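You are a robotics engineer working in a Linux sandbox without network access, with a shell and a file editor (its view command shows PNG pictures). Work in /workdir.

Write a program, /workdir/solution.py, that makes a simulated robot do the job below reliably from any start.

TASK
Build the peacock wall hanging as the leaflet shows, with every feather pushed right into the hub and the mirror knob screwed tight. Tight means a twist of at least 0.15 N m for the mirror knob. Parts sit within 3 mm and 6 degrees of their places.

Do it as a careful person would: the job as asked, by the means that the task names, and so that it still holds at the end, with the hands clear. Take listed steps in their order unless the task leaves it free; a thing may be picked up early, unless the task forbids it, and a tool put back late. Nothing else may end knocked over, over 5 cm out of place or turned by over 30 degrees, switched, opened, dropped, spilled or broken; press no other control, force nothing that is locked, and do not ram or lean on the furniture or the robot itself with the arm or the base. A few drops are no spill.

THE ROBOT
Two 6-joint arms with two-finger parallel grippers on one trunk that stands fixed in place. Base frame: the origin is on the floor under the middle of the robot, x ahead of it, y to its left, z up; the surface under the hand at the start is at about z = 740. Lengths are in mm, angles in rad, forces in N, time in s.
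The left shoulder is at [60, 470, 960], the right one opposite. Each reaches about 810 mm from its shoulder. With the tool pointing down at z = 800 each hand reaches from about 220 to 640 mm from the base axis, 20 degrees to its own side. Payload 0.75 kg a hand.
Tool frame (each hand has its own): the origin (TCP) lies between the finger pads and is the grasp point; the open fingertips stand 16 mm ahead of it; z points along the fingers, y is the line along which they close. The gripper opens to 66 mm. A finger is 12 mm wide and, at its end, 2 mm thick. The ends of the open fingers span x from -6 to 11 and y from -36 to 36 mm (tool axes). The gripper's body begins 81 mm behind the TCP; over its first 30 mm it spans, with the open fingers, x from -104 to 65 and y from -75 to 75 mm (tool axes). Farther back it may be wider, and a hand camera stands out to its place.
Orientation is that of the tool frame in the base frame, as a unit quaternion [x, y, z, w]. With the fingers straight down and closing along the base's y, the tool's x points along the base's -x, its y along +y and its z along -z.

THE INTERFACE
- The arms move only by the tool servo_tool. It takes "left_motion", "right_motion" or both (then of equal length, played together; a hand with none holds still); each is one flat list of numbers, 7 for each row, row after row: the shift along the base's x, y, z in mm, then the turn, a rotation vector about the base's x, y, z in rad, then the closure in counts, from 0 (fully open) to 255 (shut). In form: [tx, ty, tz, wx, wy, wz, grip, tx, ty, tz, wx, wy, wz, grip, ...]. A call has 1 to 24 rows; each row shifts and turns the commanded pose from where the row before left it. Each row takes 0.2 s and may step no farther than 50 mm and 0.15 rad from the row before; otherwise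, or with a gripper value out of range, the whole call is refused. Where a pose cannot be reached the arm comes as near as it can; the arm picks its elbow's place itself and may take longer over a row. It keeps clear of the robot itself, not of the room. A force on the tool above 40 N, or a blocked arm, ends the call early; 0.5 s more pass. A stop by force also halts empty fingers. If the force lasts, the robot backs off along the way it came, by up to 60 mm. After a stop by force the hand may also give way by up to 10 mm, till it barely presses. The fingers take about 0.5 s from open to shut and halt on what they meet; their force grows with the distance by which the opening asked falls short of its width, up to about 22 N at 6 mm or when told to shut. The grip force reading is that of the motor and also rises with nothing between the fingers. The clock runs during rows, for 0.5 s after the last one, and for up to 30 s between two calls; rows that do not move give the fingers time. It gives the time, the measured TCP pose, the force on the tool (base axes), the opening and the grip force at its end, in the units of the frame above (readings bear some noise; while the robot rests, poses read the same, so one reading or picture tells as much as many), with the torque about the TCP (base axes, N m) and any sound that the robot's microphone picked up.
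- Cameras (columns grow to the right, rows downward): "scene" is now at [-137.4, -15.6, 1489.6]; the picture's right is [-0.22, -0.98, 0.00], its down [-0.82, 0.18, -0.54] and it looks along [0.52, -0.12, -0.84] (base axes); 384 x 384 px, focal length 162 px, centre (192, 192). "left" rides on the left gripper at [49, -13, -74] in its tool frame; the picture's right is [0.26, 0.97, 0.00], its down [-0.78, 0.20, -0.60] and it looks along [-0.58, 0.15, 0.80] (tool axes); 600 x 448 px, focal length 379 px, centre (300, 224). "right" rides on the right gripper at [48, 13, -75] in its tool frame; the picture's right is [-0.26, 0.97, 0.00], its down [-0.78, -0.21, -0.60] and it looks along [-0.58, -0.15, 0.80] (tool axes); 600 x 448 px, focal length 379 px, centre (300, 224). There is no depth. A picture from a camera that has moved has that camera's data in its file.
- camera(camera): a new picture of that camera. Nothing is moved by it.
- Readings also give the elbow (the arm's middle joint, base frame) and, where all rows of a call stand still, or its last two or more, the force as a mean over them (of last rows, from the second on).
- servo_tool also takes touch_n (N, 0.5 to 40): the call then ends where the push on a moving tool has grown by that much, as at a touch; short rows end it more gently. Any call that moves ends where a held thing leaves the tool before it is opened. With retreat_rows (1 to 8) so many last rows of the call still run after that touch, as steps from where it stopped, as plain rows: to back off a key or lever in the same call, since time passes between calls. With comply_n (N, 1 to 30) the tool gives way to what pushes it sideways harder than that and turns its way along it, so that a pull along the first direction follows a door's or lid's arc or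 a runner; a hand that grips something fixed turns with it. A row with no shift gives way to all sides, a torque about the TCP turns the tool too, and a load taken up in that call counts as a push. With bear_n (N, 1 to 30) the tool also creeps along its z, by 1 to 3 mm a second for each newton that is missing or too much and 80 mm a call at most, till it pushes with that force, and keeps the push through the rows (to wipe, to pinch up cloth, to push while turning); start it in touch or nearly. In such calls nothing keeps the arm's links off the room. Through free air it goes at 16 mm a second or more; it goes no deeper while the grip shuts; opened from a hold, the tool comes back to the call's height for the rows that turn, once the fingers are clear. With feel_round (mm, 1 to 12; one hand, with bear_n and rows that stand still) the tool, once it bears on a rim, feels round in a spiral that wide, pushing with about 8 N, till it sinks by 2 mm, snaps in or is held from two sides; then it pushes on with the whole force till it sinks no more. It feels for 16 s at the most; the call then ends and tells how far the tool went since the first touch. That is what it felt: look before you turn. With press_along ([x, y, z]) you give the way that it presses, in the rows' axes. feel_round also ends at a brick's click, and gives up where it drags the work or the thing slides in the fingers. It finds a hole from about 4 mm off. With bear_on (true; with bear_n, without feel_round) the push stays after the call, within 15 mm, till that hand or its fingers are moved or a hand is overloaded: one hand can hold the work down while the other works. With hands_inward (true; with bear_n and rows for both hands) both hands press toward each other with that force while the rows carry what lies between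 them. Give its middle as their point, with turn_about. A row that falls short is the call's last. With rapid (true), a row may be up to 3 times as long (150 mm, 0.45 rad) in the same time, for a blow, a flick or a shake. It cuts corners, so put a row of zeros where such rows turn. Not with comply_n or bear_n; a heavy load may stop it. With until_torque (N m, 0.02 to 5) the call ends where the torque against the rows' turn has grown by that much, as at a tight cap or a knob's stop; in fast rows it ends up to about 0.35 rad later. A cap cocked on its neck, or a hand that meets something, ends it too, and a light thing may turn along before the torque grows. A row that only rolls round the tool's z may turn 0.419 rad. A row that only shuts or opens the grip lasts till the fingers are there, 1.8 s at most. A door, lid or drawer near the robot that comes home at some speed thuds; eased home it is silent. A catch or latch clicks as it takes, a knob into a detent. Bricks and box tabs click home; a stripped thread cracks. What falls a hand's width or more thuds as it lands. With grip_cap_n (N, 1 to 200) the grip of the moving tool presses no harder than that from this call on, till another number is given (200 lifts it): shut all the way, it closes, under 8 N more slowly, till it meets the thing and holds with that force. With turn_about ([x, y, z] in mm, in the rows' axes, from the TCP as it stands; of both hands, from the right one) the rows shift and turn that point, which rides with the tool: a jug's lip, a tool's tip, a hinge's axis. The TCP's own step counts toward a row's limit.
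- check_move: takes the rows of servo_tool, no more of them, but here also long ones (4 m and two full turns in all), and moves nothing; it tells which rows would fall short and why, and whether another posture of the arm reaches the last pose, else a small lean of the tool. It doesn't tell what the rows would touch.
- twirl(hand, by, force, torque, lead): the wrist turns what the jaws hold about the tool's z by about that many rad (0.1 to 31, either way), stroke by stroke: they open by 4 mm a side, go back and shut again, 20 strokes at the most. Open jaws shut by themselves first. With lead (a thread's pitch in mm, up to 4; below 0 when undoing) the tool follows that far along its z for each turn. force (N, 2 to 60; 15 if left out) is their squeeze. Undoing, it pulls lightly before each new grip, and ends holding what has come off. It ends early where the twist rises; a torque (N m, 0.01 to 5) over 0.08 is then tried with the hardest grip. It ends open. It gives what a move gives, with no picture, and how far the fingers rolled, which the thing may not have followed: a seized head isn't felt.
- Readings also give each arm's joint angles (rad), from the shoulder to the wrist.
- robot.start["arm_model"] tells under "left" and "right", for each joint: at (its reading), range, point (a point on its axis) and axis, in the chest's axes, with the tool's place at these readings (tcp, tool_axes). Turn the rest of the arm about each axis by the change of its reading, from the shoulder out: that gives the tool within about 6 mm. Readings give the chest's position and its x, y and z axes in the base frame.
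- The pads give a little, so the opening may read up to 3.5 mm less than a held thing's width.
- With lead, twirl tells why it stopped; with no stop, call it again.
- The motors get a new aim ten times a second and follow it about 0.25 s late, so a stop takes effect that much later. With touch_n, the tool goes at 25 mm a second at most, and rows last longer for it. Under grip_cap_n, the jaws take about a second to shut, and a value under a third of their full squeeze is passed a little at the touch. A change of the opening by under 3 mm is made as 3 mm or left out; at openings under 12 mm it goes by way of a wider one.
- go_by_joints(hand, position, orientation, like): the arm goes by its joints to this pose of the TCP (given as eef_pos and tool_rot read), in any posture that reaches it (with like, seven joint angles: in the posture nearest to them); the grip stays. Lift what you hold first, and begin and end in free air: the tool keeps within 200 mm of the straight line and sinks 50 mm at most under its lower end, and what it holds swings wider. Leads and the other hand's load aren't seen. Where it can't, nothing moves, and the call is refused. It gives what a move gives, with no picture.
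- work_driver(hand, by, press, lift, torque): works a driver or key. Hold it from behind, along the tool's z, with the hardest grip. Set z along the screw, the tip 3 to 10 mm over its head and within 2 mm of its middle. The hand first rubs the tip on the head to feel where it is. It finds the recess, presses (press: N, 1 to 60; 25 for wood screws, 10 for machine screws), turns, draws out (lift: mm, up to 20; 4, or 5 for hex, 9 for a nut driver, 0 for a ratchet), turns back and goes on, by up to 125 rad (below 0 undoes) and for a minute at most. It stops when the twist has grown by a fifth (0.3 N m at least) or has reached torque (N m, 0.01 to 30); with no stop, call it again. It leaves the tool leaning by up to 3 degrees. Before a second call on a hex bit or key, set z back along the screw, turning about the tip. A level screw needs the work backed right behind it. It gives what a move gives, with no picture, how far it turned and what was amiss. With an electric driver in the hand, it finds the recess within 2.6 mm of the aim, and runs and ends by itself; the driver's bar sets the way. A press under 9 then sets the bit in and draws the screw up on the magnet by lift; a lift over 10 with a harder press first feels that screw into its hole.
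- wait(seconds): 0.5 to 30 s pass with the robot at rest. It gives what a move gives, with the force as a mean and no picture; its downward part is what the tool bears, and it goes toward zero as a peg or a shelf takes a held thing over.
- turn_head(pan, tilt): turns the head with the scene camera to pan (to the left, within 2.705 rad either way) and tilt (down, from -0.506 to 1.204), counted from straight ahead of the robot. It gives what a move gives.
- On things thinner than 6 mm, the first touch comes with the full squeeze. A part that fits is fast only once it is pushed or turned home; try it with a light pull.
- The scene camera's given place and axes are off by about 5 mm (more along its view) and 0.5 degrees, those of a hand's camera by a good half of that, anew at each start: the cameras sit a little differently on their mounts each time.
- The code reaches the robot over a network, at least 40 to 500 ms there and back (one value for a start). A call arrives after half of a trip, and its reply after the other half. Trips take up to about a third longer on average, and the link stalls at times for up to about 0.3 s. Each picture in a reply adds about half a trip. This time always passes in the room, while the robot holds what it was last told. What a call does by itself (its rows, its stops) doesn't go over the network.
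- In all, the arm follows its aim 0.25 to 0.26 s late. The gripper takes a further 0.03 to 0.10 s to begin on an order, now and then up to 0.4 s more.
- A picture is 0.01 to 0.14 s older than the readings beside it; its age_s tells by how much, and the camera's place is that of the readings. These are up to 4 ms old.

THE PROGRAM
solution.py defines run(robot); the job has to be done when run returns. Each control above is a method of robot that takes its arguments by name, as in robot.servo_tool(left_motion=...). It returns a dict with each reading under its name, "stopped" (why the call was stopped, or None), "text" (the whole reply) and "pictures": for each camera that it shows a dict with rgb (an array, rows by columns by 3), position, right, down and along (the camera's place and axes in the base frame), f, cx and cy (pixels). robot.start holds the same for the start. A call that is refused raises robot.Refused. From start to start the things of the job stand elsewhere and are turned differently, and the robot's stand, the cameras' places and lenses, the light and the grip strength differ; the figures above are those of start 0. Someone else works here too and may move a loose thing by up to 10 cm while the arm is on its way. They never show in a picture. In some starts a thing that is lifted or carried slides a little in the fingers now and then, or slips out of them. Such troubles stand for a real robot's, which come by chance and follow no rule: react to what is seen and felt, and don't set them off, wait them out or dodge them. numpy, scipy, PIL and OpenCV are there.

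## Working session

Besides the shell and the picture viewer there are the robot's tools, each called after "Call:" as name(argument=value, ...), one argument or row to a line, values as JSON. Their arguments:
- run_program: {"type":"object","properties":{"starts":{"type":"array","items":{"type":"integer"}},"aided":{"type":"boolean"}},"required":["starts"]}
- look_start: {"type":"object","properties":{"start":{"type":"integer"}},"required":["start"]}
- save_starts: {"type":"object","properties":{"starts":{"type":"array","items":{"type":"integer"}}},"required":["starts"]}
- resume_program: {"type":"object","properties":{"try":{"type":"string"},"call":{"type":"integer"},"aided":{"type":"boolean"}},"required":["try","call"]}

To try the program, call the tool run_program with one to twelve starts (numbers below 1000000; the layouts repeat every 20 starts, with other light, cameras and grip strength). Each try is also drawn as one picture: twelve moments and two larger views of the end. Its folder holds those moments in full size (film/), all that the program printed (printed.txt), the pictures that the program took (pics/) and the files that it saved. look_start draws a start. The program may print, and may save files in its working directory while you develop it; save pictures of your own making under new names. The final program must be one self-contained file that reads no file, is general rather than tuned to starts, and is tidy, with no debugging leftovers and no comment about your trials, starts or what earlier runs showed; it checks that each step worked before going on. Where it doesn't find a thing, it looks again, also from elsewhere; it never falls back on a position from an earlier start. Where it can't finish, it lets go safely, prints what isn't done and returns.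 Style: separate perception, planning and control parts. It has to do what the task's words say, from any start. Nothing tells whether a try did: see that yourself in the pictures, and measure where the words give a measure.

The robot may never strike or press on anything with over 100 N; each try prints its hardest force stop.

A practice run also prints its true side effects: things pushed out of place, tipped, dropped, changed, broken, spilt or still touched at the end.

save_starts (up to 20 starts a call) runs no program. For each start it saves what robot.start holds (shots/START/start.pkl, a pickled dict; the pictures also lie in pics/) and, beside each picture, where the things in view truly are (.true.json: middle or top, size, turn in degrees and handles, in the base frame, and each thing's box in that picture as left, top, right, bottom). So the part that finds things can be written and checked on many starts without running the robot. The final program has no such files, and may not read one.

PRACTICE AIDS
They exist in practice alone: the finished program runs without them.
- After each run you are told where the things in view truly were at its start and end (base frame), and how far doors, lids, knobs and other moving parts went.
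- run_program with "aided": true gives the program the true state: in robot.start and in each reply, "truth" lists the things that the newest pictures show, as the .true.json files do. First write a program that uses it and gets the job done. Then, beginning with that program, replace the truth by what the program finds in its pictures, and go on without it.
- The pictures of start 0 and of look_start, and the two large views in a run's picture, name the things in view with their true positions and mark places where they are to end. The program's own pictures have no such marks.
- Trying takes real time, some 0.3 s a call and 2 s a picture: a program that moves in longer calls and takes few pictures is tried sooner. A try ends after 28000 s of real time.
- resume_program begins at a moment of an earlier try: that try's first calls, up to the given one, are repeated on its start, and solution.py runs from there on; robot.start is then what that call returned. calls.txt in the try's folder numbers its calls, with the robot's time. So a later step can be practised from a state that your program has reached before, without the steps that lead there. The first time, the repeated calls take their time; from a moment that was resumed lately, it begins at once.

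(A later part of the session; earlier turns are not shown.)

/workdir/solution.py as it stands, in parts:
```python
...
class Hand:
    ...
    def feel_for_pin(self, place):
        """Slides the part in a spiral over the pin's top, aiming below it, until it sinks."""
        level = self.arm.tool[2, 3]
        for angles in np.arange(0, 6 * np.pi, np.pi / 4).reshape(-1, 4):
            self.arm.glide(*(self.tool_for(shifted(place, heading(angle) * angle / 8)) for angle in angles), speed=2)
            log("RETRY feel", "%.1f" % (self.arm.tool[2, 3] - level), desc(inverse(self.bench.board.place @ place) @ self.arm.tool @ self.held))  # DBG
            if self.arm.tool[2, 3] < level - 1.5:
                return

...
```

Call:
run_program(
  starts=[3,4,5,8,13,14,17],
  aided=true,
)

```text
start 3: the program ran to its end; ended at 982 s after 527 calls; force stops 0; side effects: none; picture: runs/028_start3/film.png
truly, at the start (base frame, mm): peacock board middle [481.0, 7.0, 766.0], turned 5.0 degrees; long feather middle [369.0, 314.0, 750.0], turned -82.0 degrees; short feather middle [400.0, -266.0, 750.0], turned 0.0 degrees; long feather middle [427.0, 322.0, 750.0], turned -82.0 degrees; short feather middle [400.0, -322.0, 750.0], turned 0.0 degrees; long feather middle [484.0, 330.0, 750.0], turned -82.0 degrees; short feather middle [400.0, -378.0, 750.0], turned 0.0 degrees; long feather middle [542.0, 338.0, 750.0], turned -82.0 degrees; short feather middle [400.0, -434.0, 750.0], turned 0.0 degrees; long feather middle [599.0, 346.0, 750.0], turned -82.0 degrees; peacock wing middle [487.0, -268.0, 750.0], turned -176.0 degrees; peacock wing middle [599.0, -303.0, 750.0], turned -90.0 degrees; peacock body middle [577.0, -417.0, 750.0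], turned -90.0 degrees; mirror knob middle [474.0, -416.0, 752.0], turned -90.0 degrees; long feather tray middle [484.0, 330.0, 746.0], turned -82.0 degrees; peacock piece tray middle [500.0, -350.0, 746.0], turned -90.0 degrees
truly, at the end (base frame, mm): peacock board middle [387.0, -19.0, 766.0], turned 1.0 degrees; long feather middle [388.0, 21.0, 755.0], turned 90.0 degrees; short feather middle [509.0, -181.0, 748.0], turned 149.0 degrees; long feather middle [439.0, 11.0, 755.0], turned 128.0 degrees; short feather middle [400.0, -322.0, 750.0], turned 0.0 degrees; long feather middle [310.0, -64.0, 755.0], turned 90.0 degrees; short feather middle [405.0, -358.0, 750.0], turned -17.0 degrees; long feather middle [499.0, 151.0, 745.0], turned -149.0 degrees; short feather middle [424.0, -29.0, 770.0], turned 149.0 degrees; long feather middle [332.0, 2.0, 755.0], turned 130.0 degrees; peacock wing middle [357.0, -82.0, 770.0], turned 1.0 degrees; peacock wing middle [419.0, -81.0, 770.0], turned 1.0 degrees; peacock body middle [389.0, -50.0, 780.0], turned 1.0 degrees; mirror knob middle [474.0, -416.0, 752.0], turned -90.0 degrees; peacock piece tray middle [500.0, -350.0, 746.0], turned -90.0 degrees; long feather tray middle [484.0, 330.0, 746.0], turned -82.0 degrees
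eather is not where it was
 161/050 PRINT Setback: the short feather is not where it was
 166/052 PRINT Setback: the short feather is not where it was
 171/054 PRINT Setback: the short feather is not where it was
 176/056 PRINT Setback: the short feather is not where it was
 181/058 PRINT Setback: the short feather is not where it was
 186/060 PRINT Setback: the short feather is not where it was
 191/062 PRINT Setback: the short feather is not where it was
 196/064 PRINT Setback: the short feather is not where it was
 208/067 PRINT Setback: let go on purpose
 219/070 PRINT Setback: let go on purpose
 257/082 PRINT Setback: let go on purpose
 295/094 PRINT Setback: let go on purpose
 308/099 PRINT Setback: the fingers did not get round the long feather
 321/102 PRINT Setback: let go on purpose
 373/116 PRINT Setback: the board does not show
 379/118 PRINT Setback: let go on purpose
 404/124 PRINT Setback: the long feather is not where it was
 428/130 PRINT Setback nothing in reach would help
 439/133 PRINT Setback: let go on purpose
 526/164 PRINT Setback nothing in reach would help
 527/164 PRINT Not done: the short feathers, the long feathers, the mirror knob, tightening the knob.
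{'approach': 3, 'feel -0.4 [3.4 2.2 5.3 | 0.2 -0.6 -0.3]': 1, 'feel -0.2 [4.0 1.6 5.7 | 0.2 -0.1 -0.1]': 1, 'feel -0.5 [2.2 2.3 5.3 | 0.2 -0.2 -0.2]': 1, 'feel -1.9 [0.0 1.1 4.0 | 0.0 -0.1 0.2]': 1, 'enter right wing': 1} moves 39 [527, 164] real 885 cpu 89

start 4: the program ran to its end; ended at 915 s after 517 calls; force stops 0; side effects: pc short1 on the floor; picture: runs/028_start4/film.png
truly, at the start (base frame, mm): peacock board middle [428.0, -32.0, 766.0], turned -25.0 degrees; long feather middle [332.0, 273.0, 750.0], turned -81.0 degrees; short feather middle [331.0, -268.0, 750.0], turned -84.0 degrees; long feather middle [389.0, 282.0, 750.0], turned -81.0 degrees; short feather middle [322.0, -327.0, 750.0], turned -5.0 degrees; long feather middle [446.0, 291.0, 750.0], turned -81.0 degrees; short feather middle [317.0, -382.0, 750.0], turned -5.0 degrees; long feather middle [504.0, 301.0, 750.0], turned -81.0 degrees; short feather middle [312.0, -438.0, 750.0], turned -5.0 degrees; long feather middle [561.0, 310.0, 750.0], turned -81.0 degrees; peacock wing middle [423.0, -291.0, 750.0], turned 63.0 degrees; peacock wing middle [519.0, -308.0, 750.0], turned -30.0 degrees; peacock body middle [490.0, -437.0, 750.0], turned -95.0 degrees; mirror knob middle [388.0, -427.0, 752.0], turned -95.0 degrees; long feather tray middle [446.0, 291.0, 746.0], turned -81.0 degrees; peacock piece tray middle [419.0, -363.0, 746.0], turned -95.0 degrees
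truly, at the end (base frame, mm): peacock board middle [390.0, -22.0, 766.0], turned -23.0 degrees; long feather middle [385.0, 104.0, 745.0], turned 156.0 degrees; long feather middle [406.0, 15.0, 755.0], turned 67.0 degrees; long feather middle [349.0, 19.0, 755.0], turned 106.0 degrees; short feather middle [377.0, 4.0, 755.0], turned 86.0 degrees; long feather middle [455.0, -82.0, 755.0], turned -13.0 degrees; short feather middle [334.0, -10.0, 755.0], turned 126.0 degrees; long feather middle [548.0, 170.0, 755.0], turned -147.0 degrees; peacock wing middle [376.0, -196.0, 745.0], turned 126.0 degrees; peacock wing middle [420.0, -113.0, 764.0], turned -26.0 degrees; peacock body middle [380.0, -50.0, 777.0], turned -23.0 degrees; peacock piece tray middle [419.0, -363.0, 746.0], turned -95.0 degrees; long feather tray middle [447.0, 291.0, 746.0], turned -81.0 degrees
  81/026 PRINT Setback: let go on purpose
  94/030 PRINT Setback: let go on purpose
 137/044 PRINT Setback: let go on purpose
 176/056 PRINT Setback: let go on purpose
 227/072 PRINT Setback: let go on purpose
 270/086 PRINT Setback: let go on purpose
 283/090 PRINT Setback: let go on purpose
 300/096 PRINT Setback: let go on purpose
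 313/100 PRINT Setback: let go on purpose
 370/117 PRINT Setback: let go on purpose
 387/122 PRINT Setback: let go on purpose
 425/134 PRINT Setback: let go on purpose
 443/140 PRINT Setback: let go on purpose
 461/146 PRINT Setback: let go on purpose
 509/164 PRINT Setback: the board does not show
 513/165 PRINT Setback: let go on purpose
 516/166 PRINT Setback nothing in reach would help
 517/166 PRINT Not done: the mirror knob, tightening the knob.
{'press short feather': 1, 'approach': 2} moves 29 [517, 166] real 819 cpu 63

start 5: the program ran to its end; ended at 937 s after 512 calls; force stops 0; side effects: none; picture: runs/028_start5/film.png
truly, at the start (base frame, mm): peacock board middle [450.0, 102.0, 766.0], turned 10.0 degrees; long feather middle [322.0, 421.0, 750.0], turned -97.0 degrees; short feather middle [353.0, -171.0, 750.0], turned 169.0 degrees; long feather middle [380.0, 413.0, 750.0], turned -97.0 degrees; short feather middle [346.0, -222.0, 750.0], turned -4.0 degrees; long feather middle [437.0, 406.0, 750.0], turned -97.0 degrees; short feather middle [342.0, -278.0, 750.0], turned -4.0 degrees; long feather middle [495.0, 399.0, 750.0], turned -97.0 degrees; short feather middle [339.0, -334.0, 750.0], turned -4.0 degrees; long feather middle [553.0, 391.0, 750.0], turned -97.0 degrees; peacock wing middle [454.0, -250.0, 750.0], turned -106.0 degrees; peacock wing middle [552.0, -187.0, 750.0], turned -135.0 degrees; peacock body middle [516.0, -328.0, 750.0], turned -94.0 degrees; mirror knob middle [414.0, -320.0, 752.0], turned -94.0 degrees; peacock piece tray middle [444.0, -256.0, 746.0], turned -94.0 degrees; long feather tray middle [437.0, 406.0, 746.0], turned -97.0 degrees
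truly, at the end (base frame, mm): peacock board middle [370.0, 73.0, 766.0], turned 11.0 degrees; long feather middle [419.0, 103.0, 755.0], turned 61.0 degrees; short feather middle [318.0, 50.0, 755.0], turned 161.0 degrees; long feather middle [458.0, 59.0, 755.0], turned 21.0 degrees; short feather middle [352.0, -186.0, 754.0], turned -9.0 degrees; long feather middle [348.0, 102.0, 765.0], turned -141.0 degrees; short feather middle [346.0, 84.0, 755.0], turned 121.0 degrees; long feather middle [362.0, 112.0, 755.0], turned 101.0 degrees; short feather middle [388.0, 93.0, 755.0], turned 82.0 degrees; long feather middle [313.0, 83.0, 755.0], turned 140.0 degrees; peacock wing middle [351.0, 6.0, 770.0], turned 11.0 degrees; peacock wing middle [462.0, -22.0, 753.0], turned 176.0 degrees; peacock body middle [395.0, 65.0, 773.0], turned 25.0 degrees; mirror knob middle [341.0, 53.0, 772.0], turned 0.0 degrees; long feather tray middle [437.0, 406.0, 746.0], turned -97.0 degrees; peacock piece tray middle [444.0, -256.0, 746.0], turned -94.0 degrees
  69/023 PRINT Setback: let go on purpose
 169/053 PRINT Setback: let go on purpose
 208/065 PRINT Setback: let go on purpose
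 276/088 PRINT Setback: let go on purpose
 288/091 PRINT Setback: let go on purpose
 301/095 PRINT Setback: let go on purpose
 355/114 PRINT Setback: the long feather is not where it was
 368/118 PRINT Setback: let go on purpose
 381/122 PRINT Setback: let go on purpose
 395/126 PRINT Setback: stopped in row 7 (left hand): the held thing left the tool; the commanded pose is now the measured one
 437/140 PRINT Setback: let go on purpose
 451/144 PRINT Setback: let go on purpose
 461/147 PRINT Setback: the fingers missed the right wing
 467/149 PRINT Setback nothing in reach would help
 482/153 PRINT Setback: let go on purpose
 504/160 PRINT Setback: the board does not show
 507/161 PRINT Setback: let go on purpose
 511/162 PRINT Setback nothing in reach would help
 512/162 PRINT Not done: the wings, the mirror knob, tightening the knob.
{'refit short feather': 1, 'approach': 2} moves 29 [512, 162] real 816 cpu 50

start 8: the program ran to its end; ended at 900 s after 541 calls; force stops 0; side effects: pc long1 on the floor; pc long3 on the floor; pc board is still touched; pc long4 is still touched; pc wing l is still touched; picture: runs/028_start8/film.png
truly, at the start (base frame, mm): peacock board middle [437.0, 41.0, 766.0], turned -160.0 degrees; long feather middle [328.0, 380.0, 750.0], turned -99.0 degrees; short feather middle [327.0, -179.0, 750.0], turned 1.0 degrees; long feather middle [385.0, 371.0, 750.0], turned -99.0 degrees; short feather middle [328.0, -235.0, 750.0], turned 1.0 degrees; long feather middle [443.0, 362.0, 750.0], turned -99.0 degrees; short feather middle [329.0, -291.0, 750.0], turned 1.0 degrees; long feather middle [500.0, 354.0, 750.0], turned -99.0 degrees; short feather middle [330.0, -347.0, 750.0], turned 1.0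 degrees; long feather middle [557.0, 345.0, 750.0], turned -99.0 degrees; peacock wing middle [426.0, -177.0, 750.0], turned -76.0 degrees; peacock wing middle [527.0, -212.0, 750.0], turned -89.0 degrees; peacock body middle [506.0, -327.0, 750.0], turned -89.0 degrees; mirror knob middle [404.0, -327.0, 752.0], turned -89.0 degrees; long feather tray middle [443.0, 362.0, 746.0], turned -99.0 degrees; peacock piece tray middle [429.0, -261.0, 746.0], turned -89.0 degrees
truly, at the end (base frame, mm): peacock board middle [393.0, 45.0, 766.0], turned -162.0 degrees; long feather middle [328.0, 81.0, 768.0], turned -144.0 degrees; short feather middle [336.0, 41.0, 755.0], turned -134.0 degrees; short feather middle [346.0, -332.0, 750.0], turned 66.0 degrees; long feather middle [42.0, -112.0, 145.0], turned 46.0 degrees; long feather middle [359.0, -27.0, 755.0], turned -148.0 degrees; peacock wing middle [402.0, 114.0, 779.0], turned -162.0 degrees; peacock wing middle [332.0, -5.0, 755.0], turned -153.0 degrees; long feather tray middle [443.0, 362.0, 746.0], turned -99.0 degrees; peacock piece tray middle [429.0, -261.0, 746.0], turned -89.0 degrees; peacock leaflet middle [789.0, 57.0, 873.0], turned -77.0 degrees
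-0.4 [0.0 -0.0 3.7 | -0.2 0.0 -0.2]': 1, 'feel 0.3 [-0.1 -0.0 4.4 | -0.2 0.0 -0.6]': 1, 'feel -0.3 [-0.5 -0.2 3.9 | -0.4 0.3 -0.2]': 1, 'feel -0.5 [-0.4 -0.6 3.7 | -0.1 0.2 -0.3]': 1, 'feel -0.2 [-1.2 -1.2 4.9 | -0.4 0.6 0.1]': 1, 'feel -0.2 [-1.3 -1.5 4.9 | -0.4 0.5 -0.2]': 1, 'feel -0.0 [-1.5 -1.3 5.1 | -0.7 0.3 0.1]': 1, 'feel -0.1 [-1.3 -1.4 5.0 | -0.4 0.5 -0.2]': 1, 'feel -0.5 [-0.7 -1.0 4.7 | -0.3 0.1 -0.1]': 1, 'feel -0.3 [-1.8 -1.7 4.9 | -0.1 0.3 -0.2]': 1, 'enter left wing': 8, 'feel 0.4 [-1.1 -3.0 5.9 | -0.5 0.2 0.1]': 1, 'feel 0.3 [-0.6 -3.0 5.6 | -0.6 0.5 -0.0]': 1, 'feel 0.5 [-0.9 -2.8 5.9 | -0.5 0.2 0.0]': 1, 'feel 0.0 [-0.5 -3.3 5.4 | -0.7 0.4 -0.3]': 1, 'feel -0.1 [-0.8 -2.5 5.3 | -0.4 0.3 -0.0]': 1, 'feel 0.2 [-1.1 -3.0 5.6 | -0.5 0.6 -0.1]': 1, 'feel -0.4 [0.0 -2.2 5.3 | -0.4 -0.4 -0.3]': 1, 'feel 0.3 [-0.7 -2.5 5.9 | -0.3 0.2 -0.0]': 1, 'feel -0.3 [-1.0 -3.0 5.2 | -0.3 0.3 0.2]': 1, 'feel 0.1 [-0.3 -3.1 5.6 | -0.3 0.3 0.1]': 1, 'feel 0.2 [-0.8 -3.0 5.6 | -0.5 0.6 0.4]': 1, 'feel 0.1 [-1.0 -3.7 5.5 | -0.6 0.5 -0.1]': 1, 'feel 0.4 [-1.4 -3.9 6.5 | -0.5 0.7 0.2]': 1, 'feel -0.5 [-0.6 -3.3 5.7 | -0.3 0.4 0.2]': 1, 'feel -0.1 [-0.2 -3.1 6.0 | -0.5 0.6 0.2]': 1, 'feel -0.6 [-1.1 -4.0 5.6 | -0.5 0.4 -0.0]': 1, 'feel -0.8 [-0.0 -2.5 5.3 | -0.6 0.5 0.3]': 1, 'feel 0.0 [-0.9 -4.0 6.1 | -0.4 0.7 0.1]': 1, 'feel 0.1 [-0.7 -3.0 5.7 | -0.6 0.2 0.3]': 1, 'feel 0.1 [-0.5 -3.5 5.7 | -0.5 0.3 -0.1]': 1, 'feel -0.1 [-1.3 -3.1 5.5 | -0.5 0.2 0.1]': 1, 'feel 0.2 [-1.5 -4.2 5.7 | -0.7 0.5 0.0]': 1, 'feel 0.1 [-0.7 -3.1 5.6 | -0.4 0.4 0.1]': 1, 'feel 0.1 [-0.5 -3.4 5.6 | -0.3 0.6 0.0]': 1, 'feel -0.1 [-1.8 -4.3 5.9 | -0.5 0.7 0.2]': 1, 'feel 0.2 [-0.8 -3.8 6.3 | -0.6 0.5 0.0]': 1, 'feel -0.3 [-1.0 -3.8 5.8 | -0.7 0.6 0.4]': 1, 'feel 0.1 [-0.7 -3.2 6.2 | -0.6 0.3 -0.3]': 1, 'feel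 -0.2 [-1.1 -3.0 5.9 | -0.6 0.4 0.5]': 1, 'feel 0.0 [-1.2 -3.8 6.1 | -0.5 0.4 -0.1]': 1, 'feel -0.4 [-0.9 -2.2 5.7 | -0.3 -0.1 0.0]': 1, 'feel 0.0 [-1.2 -2.5 5.9 | -0.6 0.5 0.0]': 1, 'feel -0.3 [-1.6 -2.5 5.6 | -0.4 0.4 0.0]': 1, 'feel -0.5 [-1.6 -2.5 5.4 | -0.5 0.4 -0.2]': 1, 'feel -0.8 [-1.4 -1.9 5.1 | -0.3 0.5 -0.1]': 1, 'feel -0.7 [-1.3 -2.4 5.1 | -0.5 0.6 -0.0]': 1, 'feel -0.7 [-1.5 -2.0 5.4 | -0.5 0.1 0.2]': 1, 'feel -0.3 [-1.3 -2.6 5.6 | -0.4 0.5 0.0]': 1, 'feel -0.8 [-1.5 -2.2 5.2 | -0.4 0.4 0.1]': 1, 'feel -0.1 [-1.7 -2.7 5.7 | -0.5 0.5 -0.3]': 1, 'feel -0.4 [-1.3 -2.1 5.5 | -0.5 0.5 0.1]': 1, 'feel -0.4 [-1.2 -2.5 5.5 | -0.5 0.5 -0.1]': 1} moves 26 [541, 166] real 1057 cpu 46

start 13: the program ran to its end; ended at 796 s after 444 calls; force stops 0; side effects: none; picture: runs/028_start13/film.png
truly, at the start (base frame, mm): peacock board middle [379.0, -107.0, 766.0], turned -166.0 degrees; long feather middle [259.0, 271.0, 750.0], turned -98.0 degrees; short feather middle [312.0, -330.0, 750.0], turned 151.0 degrees; long feather middle [317.0, 264.0, 750.0], turned -98.0 degrees; short feather middle [292.0, -383.0, 750.0], turned 2.0 degrees; long feather middle [374.0, 256.0, 750.0], turned -98.0 degrees; short feather middle [294.0, -439.0, 750.0], turned 2.0 degrees; long feather middle [432.0, 248.0, 750.0], turned -98.0 degrees; short feather middle [296.0, -495.0, 750.0], turned 2.0 degrees; long feather middle [489.0, 241.0, 750.0], turned -98.0 degrees; peacock wing middle [407.0, -320.0, 750.0], turned 2.0 degrees; peacock wing middle [480.0, -405.0, 750.0], turned -74.0 degrees; peacock body middle [472.0, -472.0, 750.0], turned -88.0 degrees; mirror knob middle [369.0, -475.0, 752.0], turned -88.0 degrees; peacock piece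 tray middle [393.0, -408.0, 746.0], turned -88.0 degrees; long feather tray middle [374.0, 256.0, 746.0], turned -98.0 degrees
truly, at the end (base frame, mm): peacock board middle [379.0, -68.0, 766.0], turned -166.0 degrees; long feather middle [437.0, -74.0, 755.0], turned -35.0 degrees; short feather middle [361.0, -88.0, 755.0], turned -96.0 degrees; long feather middle [263.0, 11.0, 756.0], turned -139.0 degrees; short feather middle [404.0, -79.0, 755.0], turned -57.0 degrees; long feather middle [388.0, -107.0, 755.0], turned -76.0 degrees; short feather middle [429.0, -43.0, 755.0], turned -16.0 degrees; long feather middle [291.0, -60.0, 755.0], turned -155.0 degrees; short feather middle [400.0, -355.0, 750.0], turned -4.0 degrees; long feather middle [317.0, 85.0, 745.0], turned 172.0 degrees; peacock wing middle [394.0, -1.0, 770.0], turned -166.0 degrees; peacock wing middle [334.0, -16.0, 770.0], turned -167.0 degrees; peacock body middle [506.0, -255.0, 751.0], turned -105.0 degrees; mirror knob middle [361.0, -496.0, 752.0], turned 45.0 degrees; peacock piece tray middle [393.0, -408.0, 746.0], turned -88.0 degrees; long feather tray middle [375.0, 256.0, 746.0], turned -98.0 degrees
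 177/055 PRINT Setback: let go on purpose
 196/061 PRINT Setback: let go on purpose
 299/091 PRINT Setback: let go on purpose
 339/103 PRINT Setback: let go on purpose
 354/108 PRINT Setback: let go on purpose
 361/110 PRINT Setback nothing in reach would help
 375/114 PRINT Setback: let go on purpose
 419/129 PRINT Setback: let go on purpose
 436/135 PRINT Setback: let go on purpose
 444/138 PRINT Not done: the long feathers, tightening the knob.
{'feel -2.4 [-0.2 0.1 2.8 | -0.2 -0.0 -0.1]': 1} moves 22 [444, 138] real 689 cpu 39

start 14: the program ran to its end; ended at 1407 s after 862 calls; force stops 1, the hardest at 40 N; side effects: none; picture: runs/028_start14/film.png
truly, at the start (base frame, mm): peacock board middle [374.0, -42.0, 766.0], turned 27.0 degrees; long feather middle [281.0, 349.0, 750.0], turned -96.0 degrees; short feather middle [273.0, -267.0, 750.0], turned -1.0 degrees; long feather middle [339.0, 343.0, 750.0], turned -96.0 degrees; short feather middle [272.0, -323.0, 750.0], turned -1.0 degrees; long feather middle [397.0, 337.0, 750.0], turned -96.0 degrees; short feather middle [271.0, -379.0, 750.0], turned -1.0 degrees; long feather middle [455.0, 331.0, 750.0], turned -96.0 degrees; short feather middle [270.0, -435.0, 750.0], turned -1.0 degrees; long feather middle [512.0, 325.0, 750.0], turned -96.0 degrees; peacock wing middle [370.0, -265.0, 750.0], turned -62.0 degrees; peacock wing middle [471.0, -308.0, 750.0], turned -91.0 degrees; peacock body middle [447.0, -421.0, 750.0], turned -91.0 degrees; mirror knob middle [345.0, -418.0, 752.0], turned -91.0 degrees; peacock piece tray middle [372.0, -353.0, 746.0], turned -91.0 degrees; long feather tray middle [397.0, 337.0, 746.0], turned -96.0 degrees
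truly, at the end (base frame, mm): peacock board middle [384.0, -50.0, 766.0], turned 29.0 degrees; long feather middle [431.0, 220.0, 754.0], turned -179.0 degrees; short feather middle [459.0, -65.0, 755.0], turned 102.0 degrees; long feather middle [407.0, 275.0, 750.0], turned -138.0 degrees; short feather middle [439.0, -22.0, 755.0], turned 156.0 degrees; long feather middle [255.0, 22.0, 751.0], turned -53.0 degrees; short feather middle [355.0, -47.0, 755.0], turned 142.0 degrees; long feather middle [326.0, -58.0, 755.0], turned 159.0 degrees; short feather middle [396.0, -27.0, 755.0], turned 173.0 degrees; long feather middle [490.0, -19.0, 755.0], turned 64.0 degrees; peacock wing middle [387.0, -119.0, 770.0], turned 29.0 degrees; peacock wing middle [482.0, -120.0, 756.0], turned -3.0 degrees; peacock body middle [438.0, -252.0, 754.0], turned 103.0 degrees; peacock piece tray middle [372.0, -353.0, 746.0], turned -91.0 degrees; long feather tray middle [398.0, 336.0, 746.0], turned -96.0 degrees
472/150 PRINT Setback: stopped in row 9 (right hand): the force on the tool passed its limit at 40 N (the readings are from after the stop); the comm
 491/156 PRINT Setback: the fingers did not get round the long feather
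 546/174 PRINT Setback: the fingers did not get round the long feather
 553/176 PRINT Setback: the fingers did not get round the long feather
 560/178 PRINT Setback: the fingers did not get round the long feather
 567/180 PRINT Setback: the fingers did not get round the long feather
 574/182 PRINT Setback: the fingers did not get round the long feather
 586/185 PRINT Setback: let go on purpose
 610/194 PRINT Setback: a pose is out of reach
 643/206 PRINT Setback: a pose is out of reach
 662/213 PRINT Setback: the board does not show
 692/224 PRINT Setback: the board does not show
 749/246 PRINT Setback: the long feather does not go in
 754/247 PRINT Setback: let go on purpose
 766/250 PRINT Setback: let go on purpose
 782/254 PRINT Setback: let go on purpose
 801/261 PRINT Setback: let go on purpose
 819/267 PRINT Setback: let go on purpose
 832/271 PRINT Setback: let go on purpose
 862/281 PRINT Not done: the short feathers, the long feathers, tightening the knob.
{'enter short feather': 6, 'approach': 2, 'refit short feather': 3, 'enter long feather': 16, 'refit long feather': 6} moves 45 [862, 281] real 1409 cpu 89

start 17: the program ran to its end; ended at 728 s after 443 calls; force stops 0; side effects: none; picture: runs/028_start17/film.png
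truly, at the start (base frame, mm): peacock board middle [416.0, 78.0, 766.0], turned -88.0 degrees; long feather middle [337.0, 431.0, 750.0], turned -104.0 degrees; short feather middle [363.0, -169.0, 750.0], turned 0.0 degrees; long feather middle [393.0, 417.0, 750.0], turned -104.0 degrees; short feather middle [363.0, -225.0, 750.0], turned 0.0 degrees; long feather middle [449.0, 404.0, 750.0], turned -104.0 degrees; short feather middle [364.0, -281.0, 750.0], turned 0.0 degrees; long feather middle [506.0, 390.0, 750.0], turned -104.0 degrees; short feather middle [364.0, -337.0, 750.0], turned 0.0 degrees; long feather middle [579.0, 427.0, 750.0], turned -80.0 degrees; peacock wing middle [454.0, -200.0, 750.0], turned -176.0 degrees; peacock wing middle [539.0, -220.0, 750.0], turned 45.0 degrees; peacock body middle [541.0, -319.0, 750.0], turned -90.0 degrees; mirror knob middle [438.0, -319.0, 752.0], turned -90.0 degrees; long feather tray middle [449.0, 404.0, 746.0], turned -104.0 degrees; peacock piece tray middle [464.0, -253.0, 746.0], turned -90.0 degrees
truly, at the end (base frame, mm): peacock board middle [335.0, 64.0, 766.0], turned -87.0 degrees; long feather middle [426.0, 81.0, 758.0], turned 7.0 degrees; short feather middle [377.0, 45.0, 755.0], turned -14.0 degrees; long feather middle [426.0, 6.0, 761.0], turned 25.0 degrees; short feather middle [384.0, 3.0, 755.0], turned 18.0 degrees; long feather middle [504.0, 242.0, 749.0], turned 155.0 degrees; short feather middle [366.0, -107.0, 752.0], turned 59.0 degrees; long feather middle [434.0, 53.0, 757.0], turned 0.0 degrees; short feather middle [326.0, 9.0, 755.0], turned -55.0 degrees; long feather middle [492.0, 35.0, 749.0], turned -116.0 degrees; peacock wing middle [272.0, 92.0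, 770.0], turned -87.0 degrees; peacock wing middle [275.0, 30.0, 770.0], turned -87.0 degrees; peacock body middle [305.0, 62.0, 780.0], turned -87.0 degrees; mirror knob middle [438.0, -319.0, 752.0], turned -90.0 degrees; long feather tray middle [450.0, 404.0, 746.0], turned -104.0 degrees; peacock piece tray middle [464.0, -253.0, 746.0], turned -90.0 degrees
  34/015 PRINT Setback: the board is not where it was
  99/033 PRINT Setback: let go on purpose
 118/040 PRINT Setback: let go on purpose
 175/061 PRINT Setback: the short feather does not go in
 179/062 PRINT Setback: let go on purpose
 184/063 PRINT Setback nothing in reach would help
 198/067 PRINT Setback: let go on purpose
 212/071 PRINT Setback: let go on purpose
 230/077 PRINT Setback: let go on purpose
 251/084 PRINT Setback: let go on purpose
 271/090 PRINT Setback: let go on purpose
 291/096 PRINT Setback: let go on purpose
 305/100 PRINT Setback: let go on purpose
 343/112 PRINT Setback: the right wing does not show in the fingers
 370/120 PRINT Setback: let go on purpose
 398/130 PRINT Setback nothing in reach would help
 407/132 PRINT Setback: stopped in row 6 (right hand): the held thing left the tool; the commanded pose is now the measured one
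 442/145 PRINT Setback nothing in reach would help
 443/145 PRINT Not done: the short feathers, the wings, the mirror knob, tightening the knob.
{'approach': 2, 'enter short feather': 8, 'feel 0.2 [-2.7 -0.3 6.0 | 0.2 0.8 0.3]': 1, 'feel 0.2 [-2.6 0.1 5.9 | 0.3 0.5 0.1]': 1, 'feel 0.1 [-2.9 0.6 5.6 | 0.4 0.2 0.2]': 1, 'feel -0.2 [-2.4 -0.6 5.5 | 0.3 0.7 0.2]': 1, 'feel 0.2 [-3.1 0.2 5.9 | 0.3 0.6 -0.2]': 1, 'feel 0.1 [-2.1 -0.2 5.8 | 0.3 0.7 0.1]': 1, 'enter right wing': 1} moves 21 [443, 145] real 669 cpu 47
```

```bash
cd /workdir && sed -i 's/log("RETRY feel", /log("    feel", /' src/50_control.py && for s in 3 4 5 8 13 14 17; do echo "== $s $(grep survey runs/028_start$s/log.txt | awk '{print $NF}')"; grep -E "DROP|LANDED|SAMPLE" runs/028_start$s/log.txt | sed 's/ feather/F/; s/\. / /g; s/\.\]/]/; s/  */ /g' | awk '$2=="DROP"{printf "\n%s", $0} $2=="LANDED"{printf " %s", ($0~/found/)?"ok":"LOST"} $2=="SAMPLE"{printf " %s", $1; if(n++%2) {$1=$2=$3=""; printf "%s", $0}}' | grep -v '^$' | sed 's/DROP //' ; done
```

```text
== 3 235.0
 104/031 shortF [ 455 -318 843] LOST 110/033 112/034   [ 405 -358 750]
 122/037 shortF [400 10 849] ok
 138/041 shortF [436 -73 850] LOST 144/043 146/044   [ 509 -181 748]
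 207/067 longF [433 190 845] ok
 218/070 longF [556 303 847] ok
 256/082 longF [448 150 845] ok
 294/094 longF [443 91 848] LOST 300/096 302/097   [498 152 745]
 319/102 longF [317 -59 865] ok
 378/118 longF [440 85 822]
 438/133 right wing [ 585 -254 853] ok
== 4 225.0
 80/026 shortF [ 497 -131 847] ok
 93/030 shortF [ 441 -162 846] ok
 136/044 shortF [482 -85 793] ok
 175/056 shortF [ 381 -288 839] ok
 226/072 shortF [315 2 859] LOST 233/074 235/075   [506 173 5]
 269/086 longF [512 254 844] ok
 282/090 longF [342 110 841] LOST 288/092 290/093   [385 104 745]
 299/096 longF [461 182 847] ok
 312/100 longF [488 170 850] ok
 369/117 longF [ 300 -118 838] ok
 386/122 longF [523 -88 798] ok
 424/134 longF [523 138 854] LOST 430/136 432/137   [548 170 755]
 442/140 right wing [394 -77 842] LOST 448/142 450/143   wing [ 420 -114 764]
 459/146 left wing [ 384 -117 841] LOST 466/148 468/149   wing [ 376 -196 745]
 512/165 knob [356 -86 894]
== 5 225.0
 68/023 shortF [ 388 -275 840] ok
 168/053 shortF [281 23 849] ok
 207/065 shortF [ 367 -188 846] LOST 213/067 215/068   [ 352 -186 754]
 275/088 longF [267 124 805] ok
 287/091 longF [271 120 835] ok
 300/095 longF [518 84 844] ok
 367/118 longF [437 351 838] ok
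 380/122 longF [377 160 841] ok LOST 400/128 402/129   [349 101 765]
 436/140 right wing [476 -31 847] ok
 450/144 right wing [460 -15 854] ok
 481/153 body [379 23 831] LOST 489/155 491/156   [395 65 773]
 506/161 knob [338 27 906]
== 8 220.0
 68/022 shortF [ 370 -156 847] ok
 84/027 shortF [296 -6 796] ok
 99/031 shortF [373 6 843] ok
 138/043 shortF [ 381 -251 843] LOST 144/045 146/046   [ 346 -332 750]
 156/049 shortF [ 359 -123 847] LOST 162/051 164/052   [ 348 -106 745]
 197/063 longF [252 5 839] LOST 205/065 207/066   [321 63 768]
 216/069 longF [317 43 841] ok
 231/074 longF [254 10 791] LOST 239/076 241/077   [ 282 -119 5]
 249/079 longF [564 314 848] ok
 264/084 longF [251 9 827] LOST 272/086 274/087   [ 143 -318 5]
 284/090 longF [253 7 850] LOST 291/092 293/093   [352 -39 755]
 324/101 longF [253 10 821] LOST 332/103
 432/132 right wing [347 -28 858]
== 13 210.0
 176/055 shortF [ 373 -276 843] LOST 182/057 184/058   [ 400 -355 750]
 195/061 longF [237 -93 849] LOST 203/063 205/064   [291 9 756]
 298/091 longF [285 55 857] ok
 338/103 longF [438 142 853] ok
 353/108 longF [261 48 814] ok
 374/114 right wing [334 -9 807] LOST 381/116 383/117   wing [334 -16 770]
 418/129 body [ 468 -163 847] LOST 424/131 426/132   [ 506 -255 751]
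 435/135 knob [ 407 -444 838] LOST 441/137 443/138   [ 361 -496 752]
== 14 210.0
 82/025 shortF [301 66 844] LOST 90/027 92/028   [368 55 760]
 149/045 shortF [342 41 851] ok
 164/050 shortF [368 92 806] ok
 353/110 shortF [419 16 858] ok
 367/114 longF [377 181 850] ok
 381/118 longF [437 127 844] ok
 394/122 longF [387 233 841] LOST 400/124 402/125   [428 221 754]
 413/129 longF [413 75 832] ok
 585/185 longF [408 289 843] ok
 752/247 longF [371 9 862]
 765/250 longF [456 49 862] ok
 781/254 right wing [442 -83 844] LOST 787/256 789/257   wing [ 482 -120 756]
 800/261 left wing [ 390 -107 811] LOST 807/263 809/264   wing [ 386 -119 774]
 818/267 body [ 453 -339 841] ok
 831/271 body [ 458 -224 844] LOST 837/273 839/274   [ 438 -252 754]
== 17 225.0
 98/033 shortF [445 -89 851] LOST 104/035 106/036   [ 366 -107 752]
 117/040 shortF [395 41 851] ok
 178/062 shortF [422 16 886]
 197/067 longF [441 72 831] ok
 211/071 longF [435 30 850] LOST 217/073 219/074   [418 75 755]
 229/077 longF [481 271 846] LOST 235/079 237/080   [504 242 749]
 250/084 longF [442 73 822] LOST 257/086 259/087   [425 17 762]
 269/090 longF [442 7 844] LOST 279/092 281/093   [430 47 760]
 290/096 longF [560 180 853] ok
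 304/100 longF [423 -23 863] LOST 312/102 314/103   [492 35 749]
 369/120 left wing [ 453 -171 849] ok ok
```

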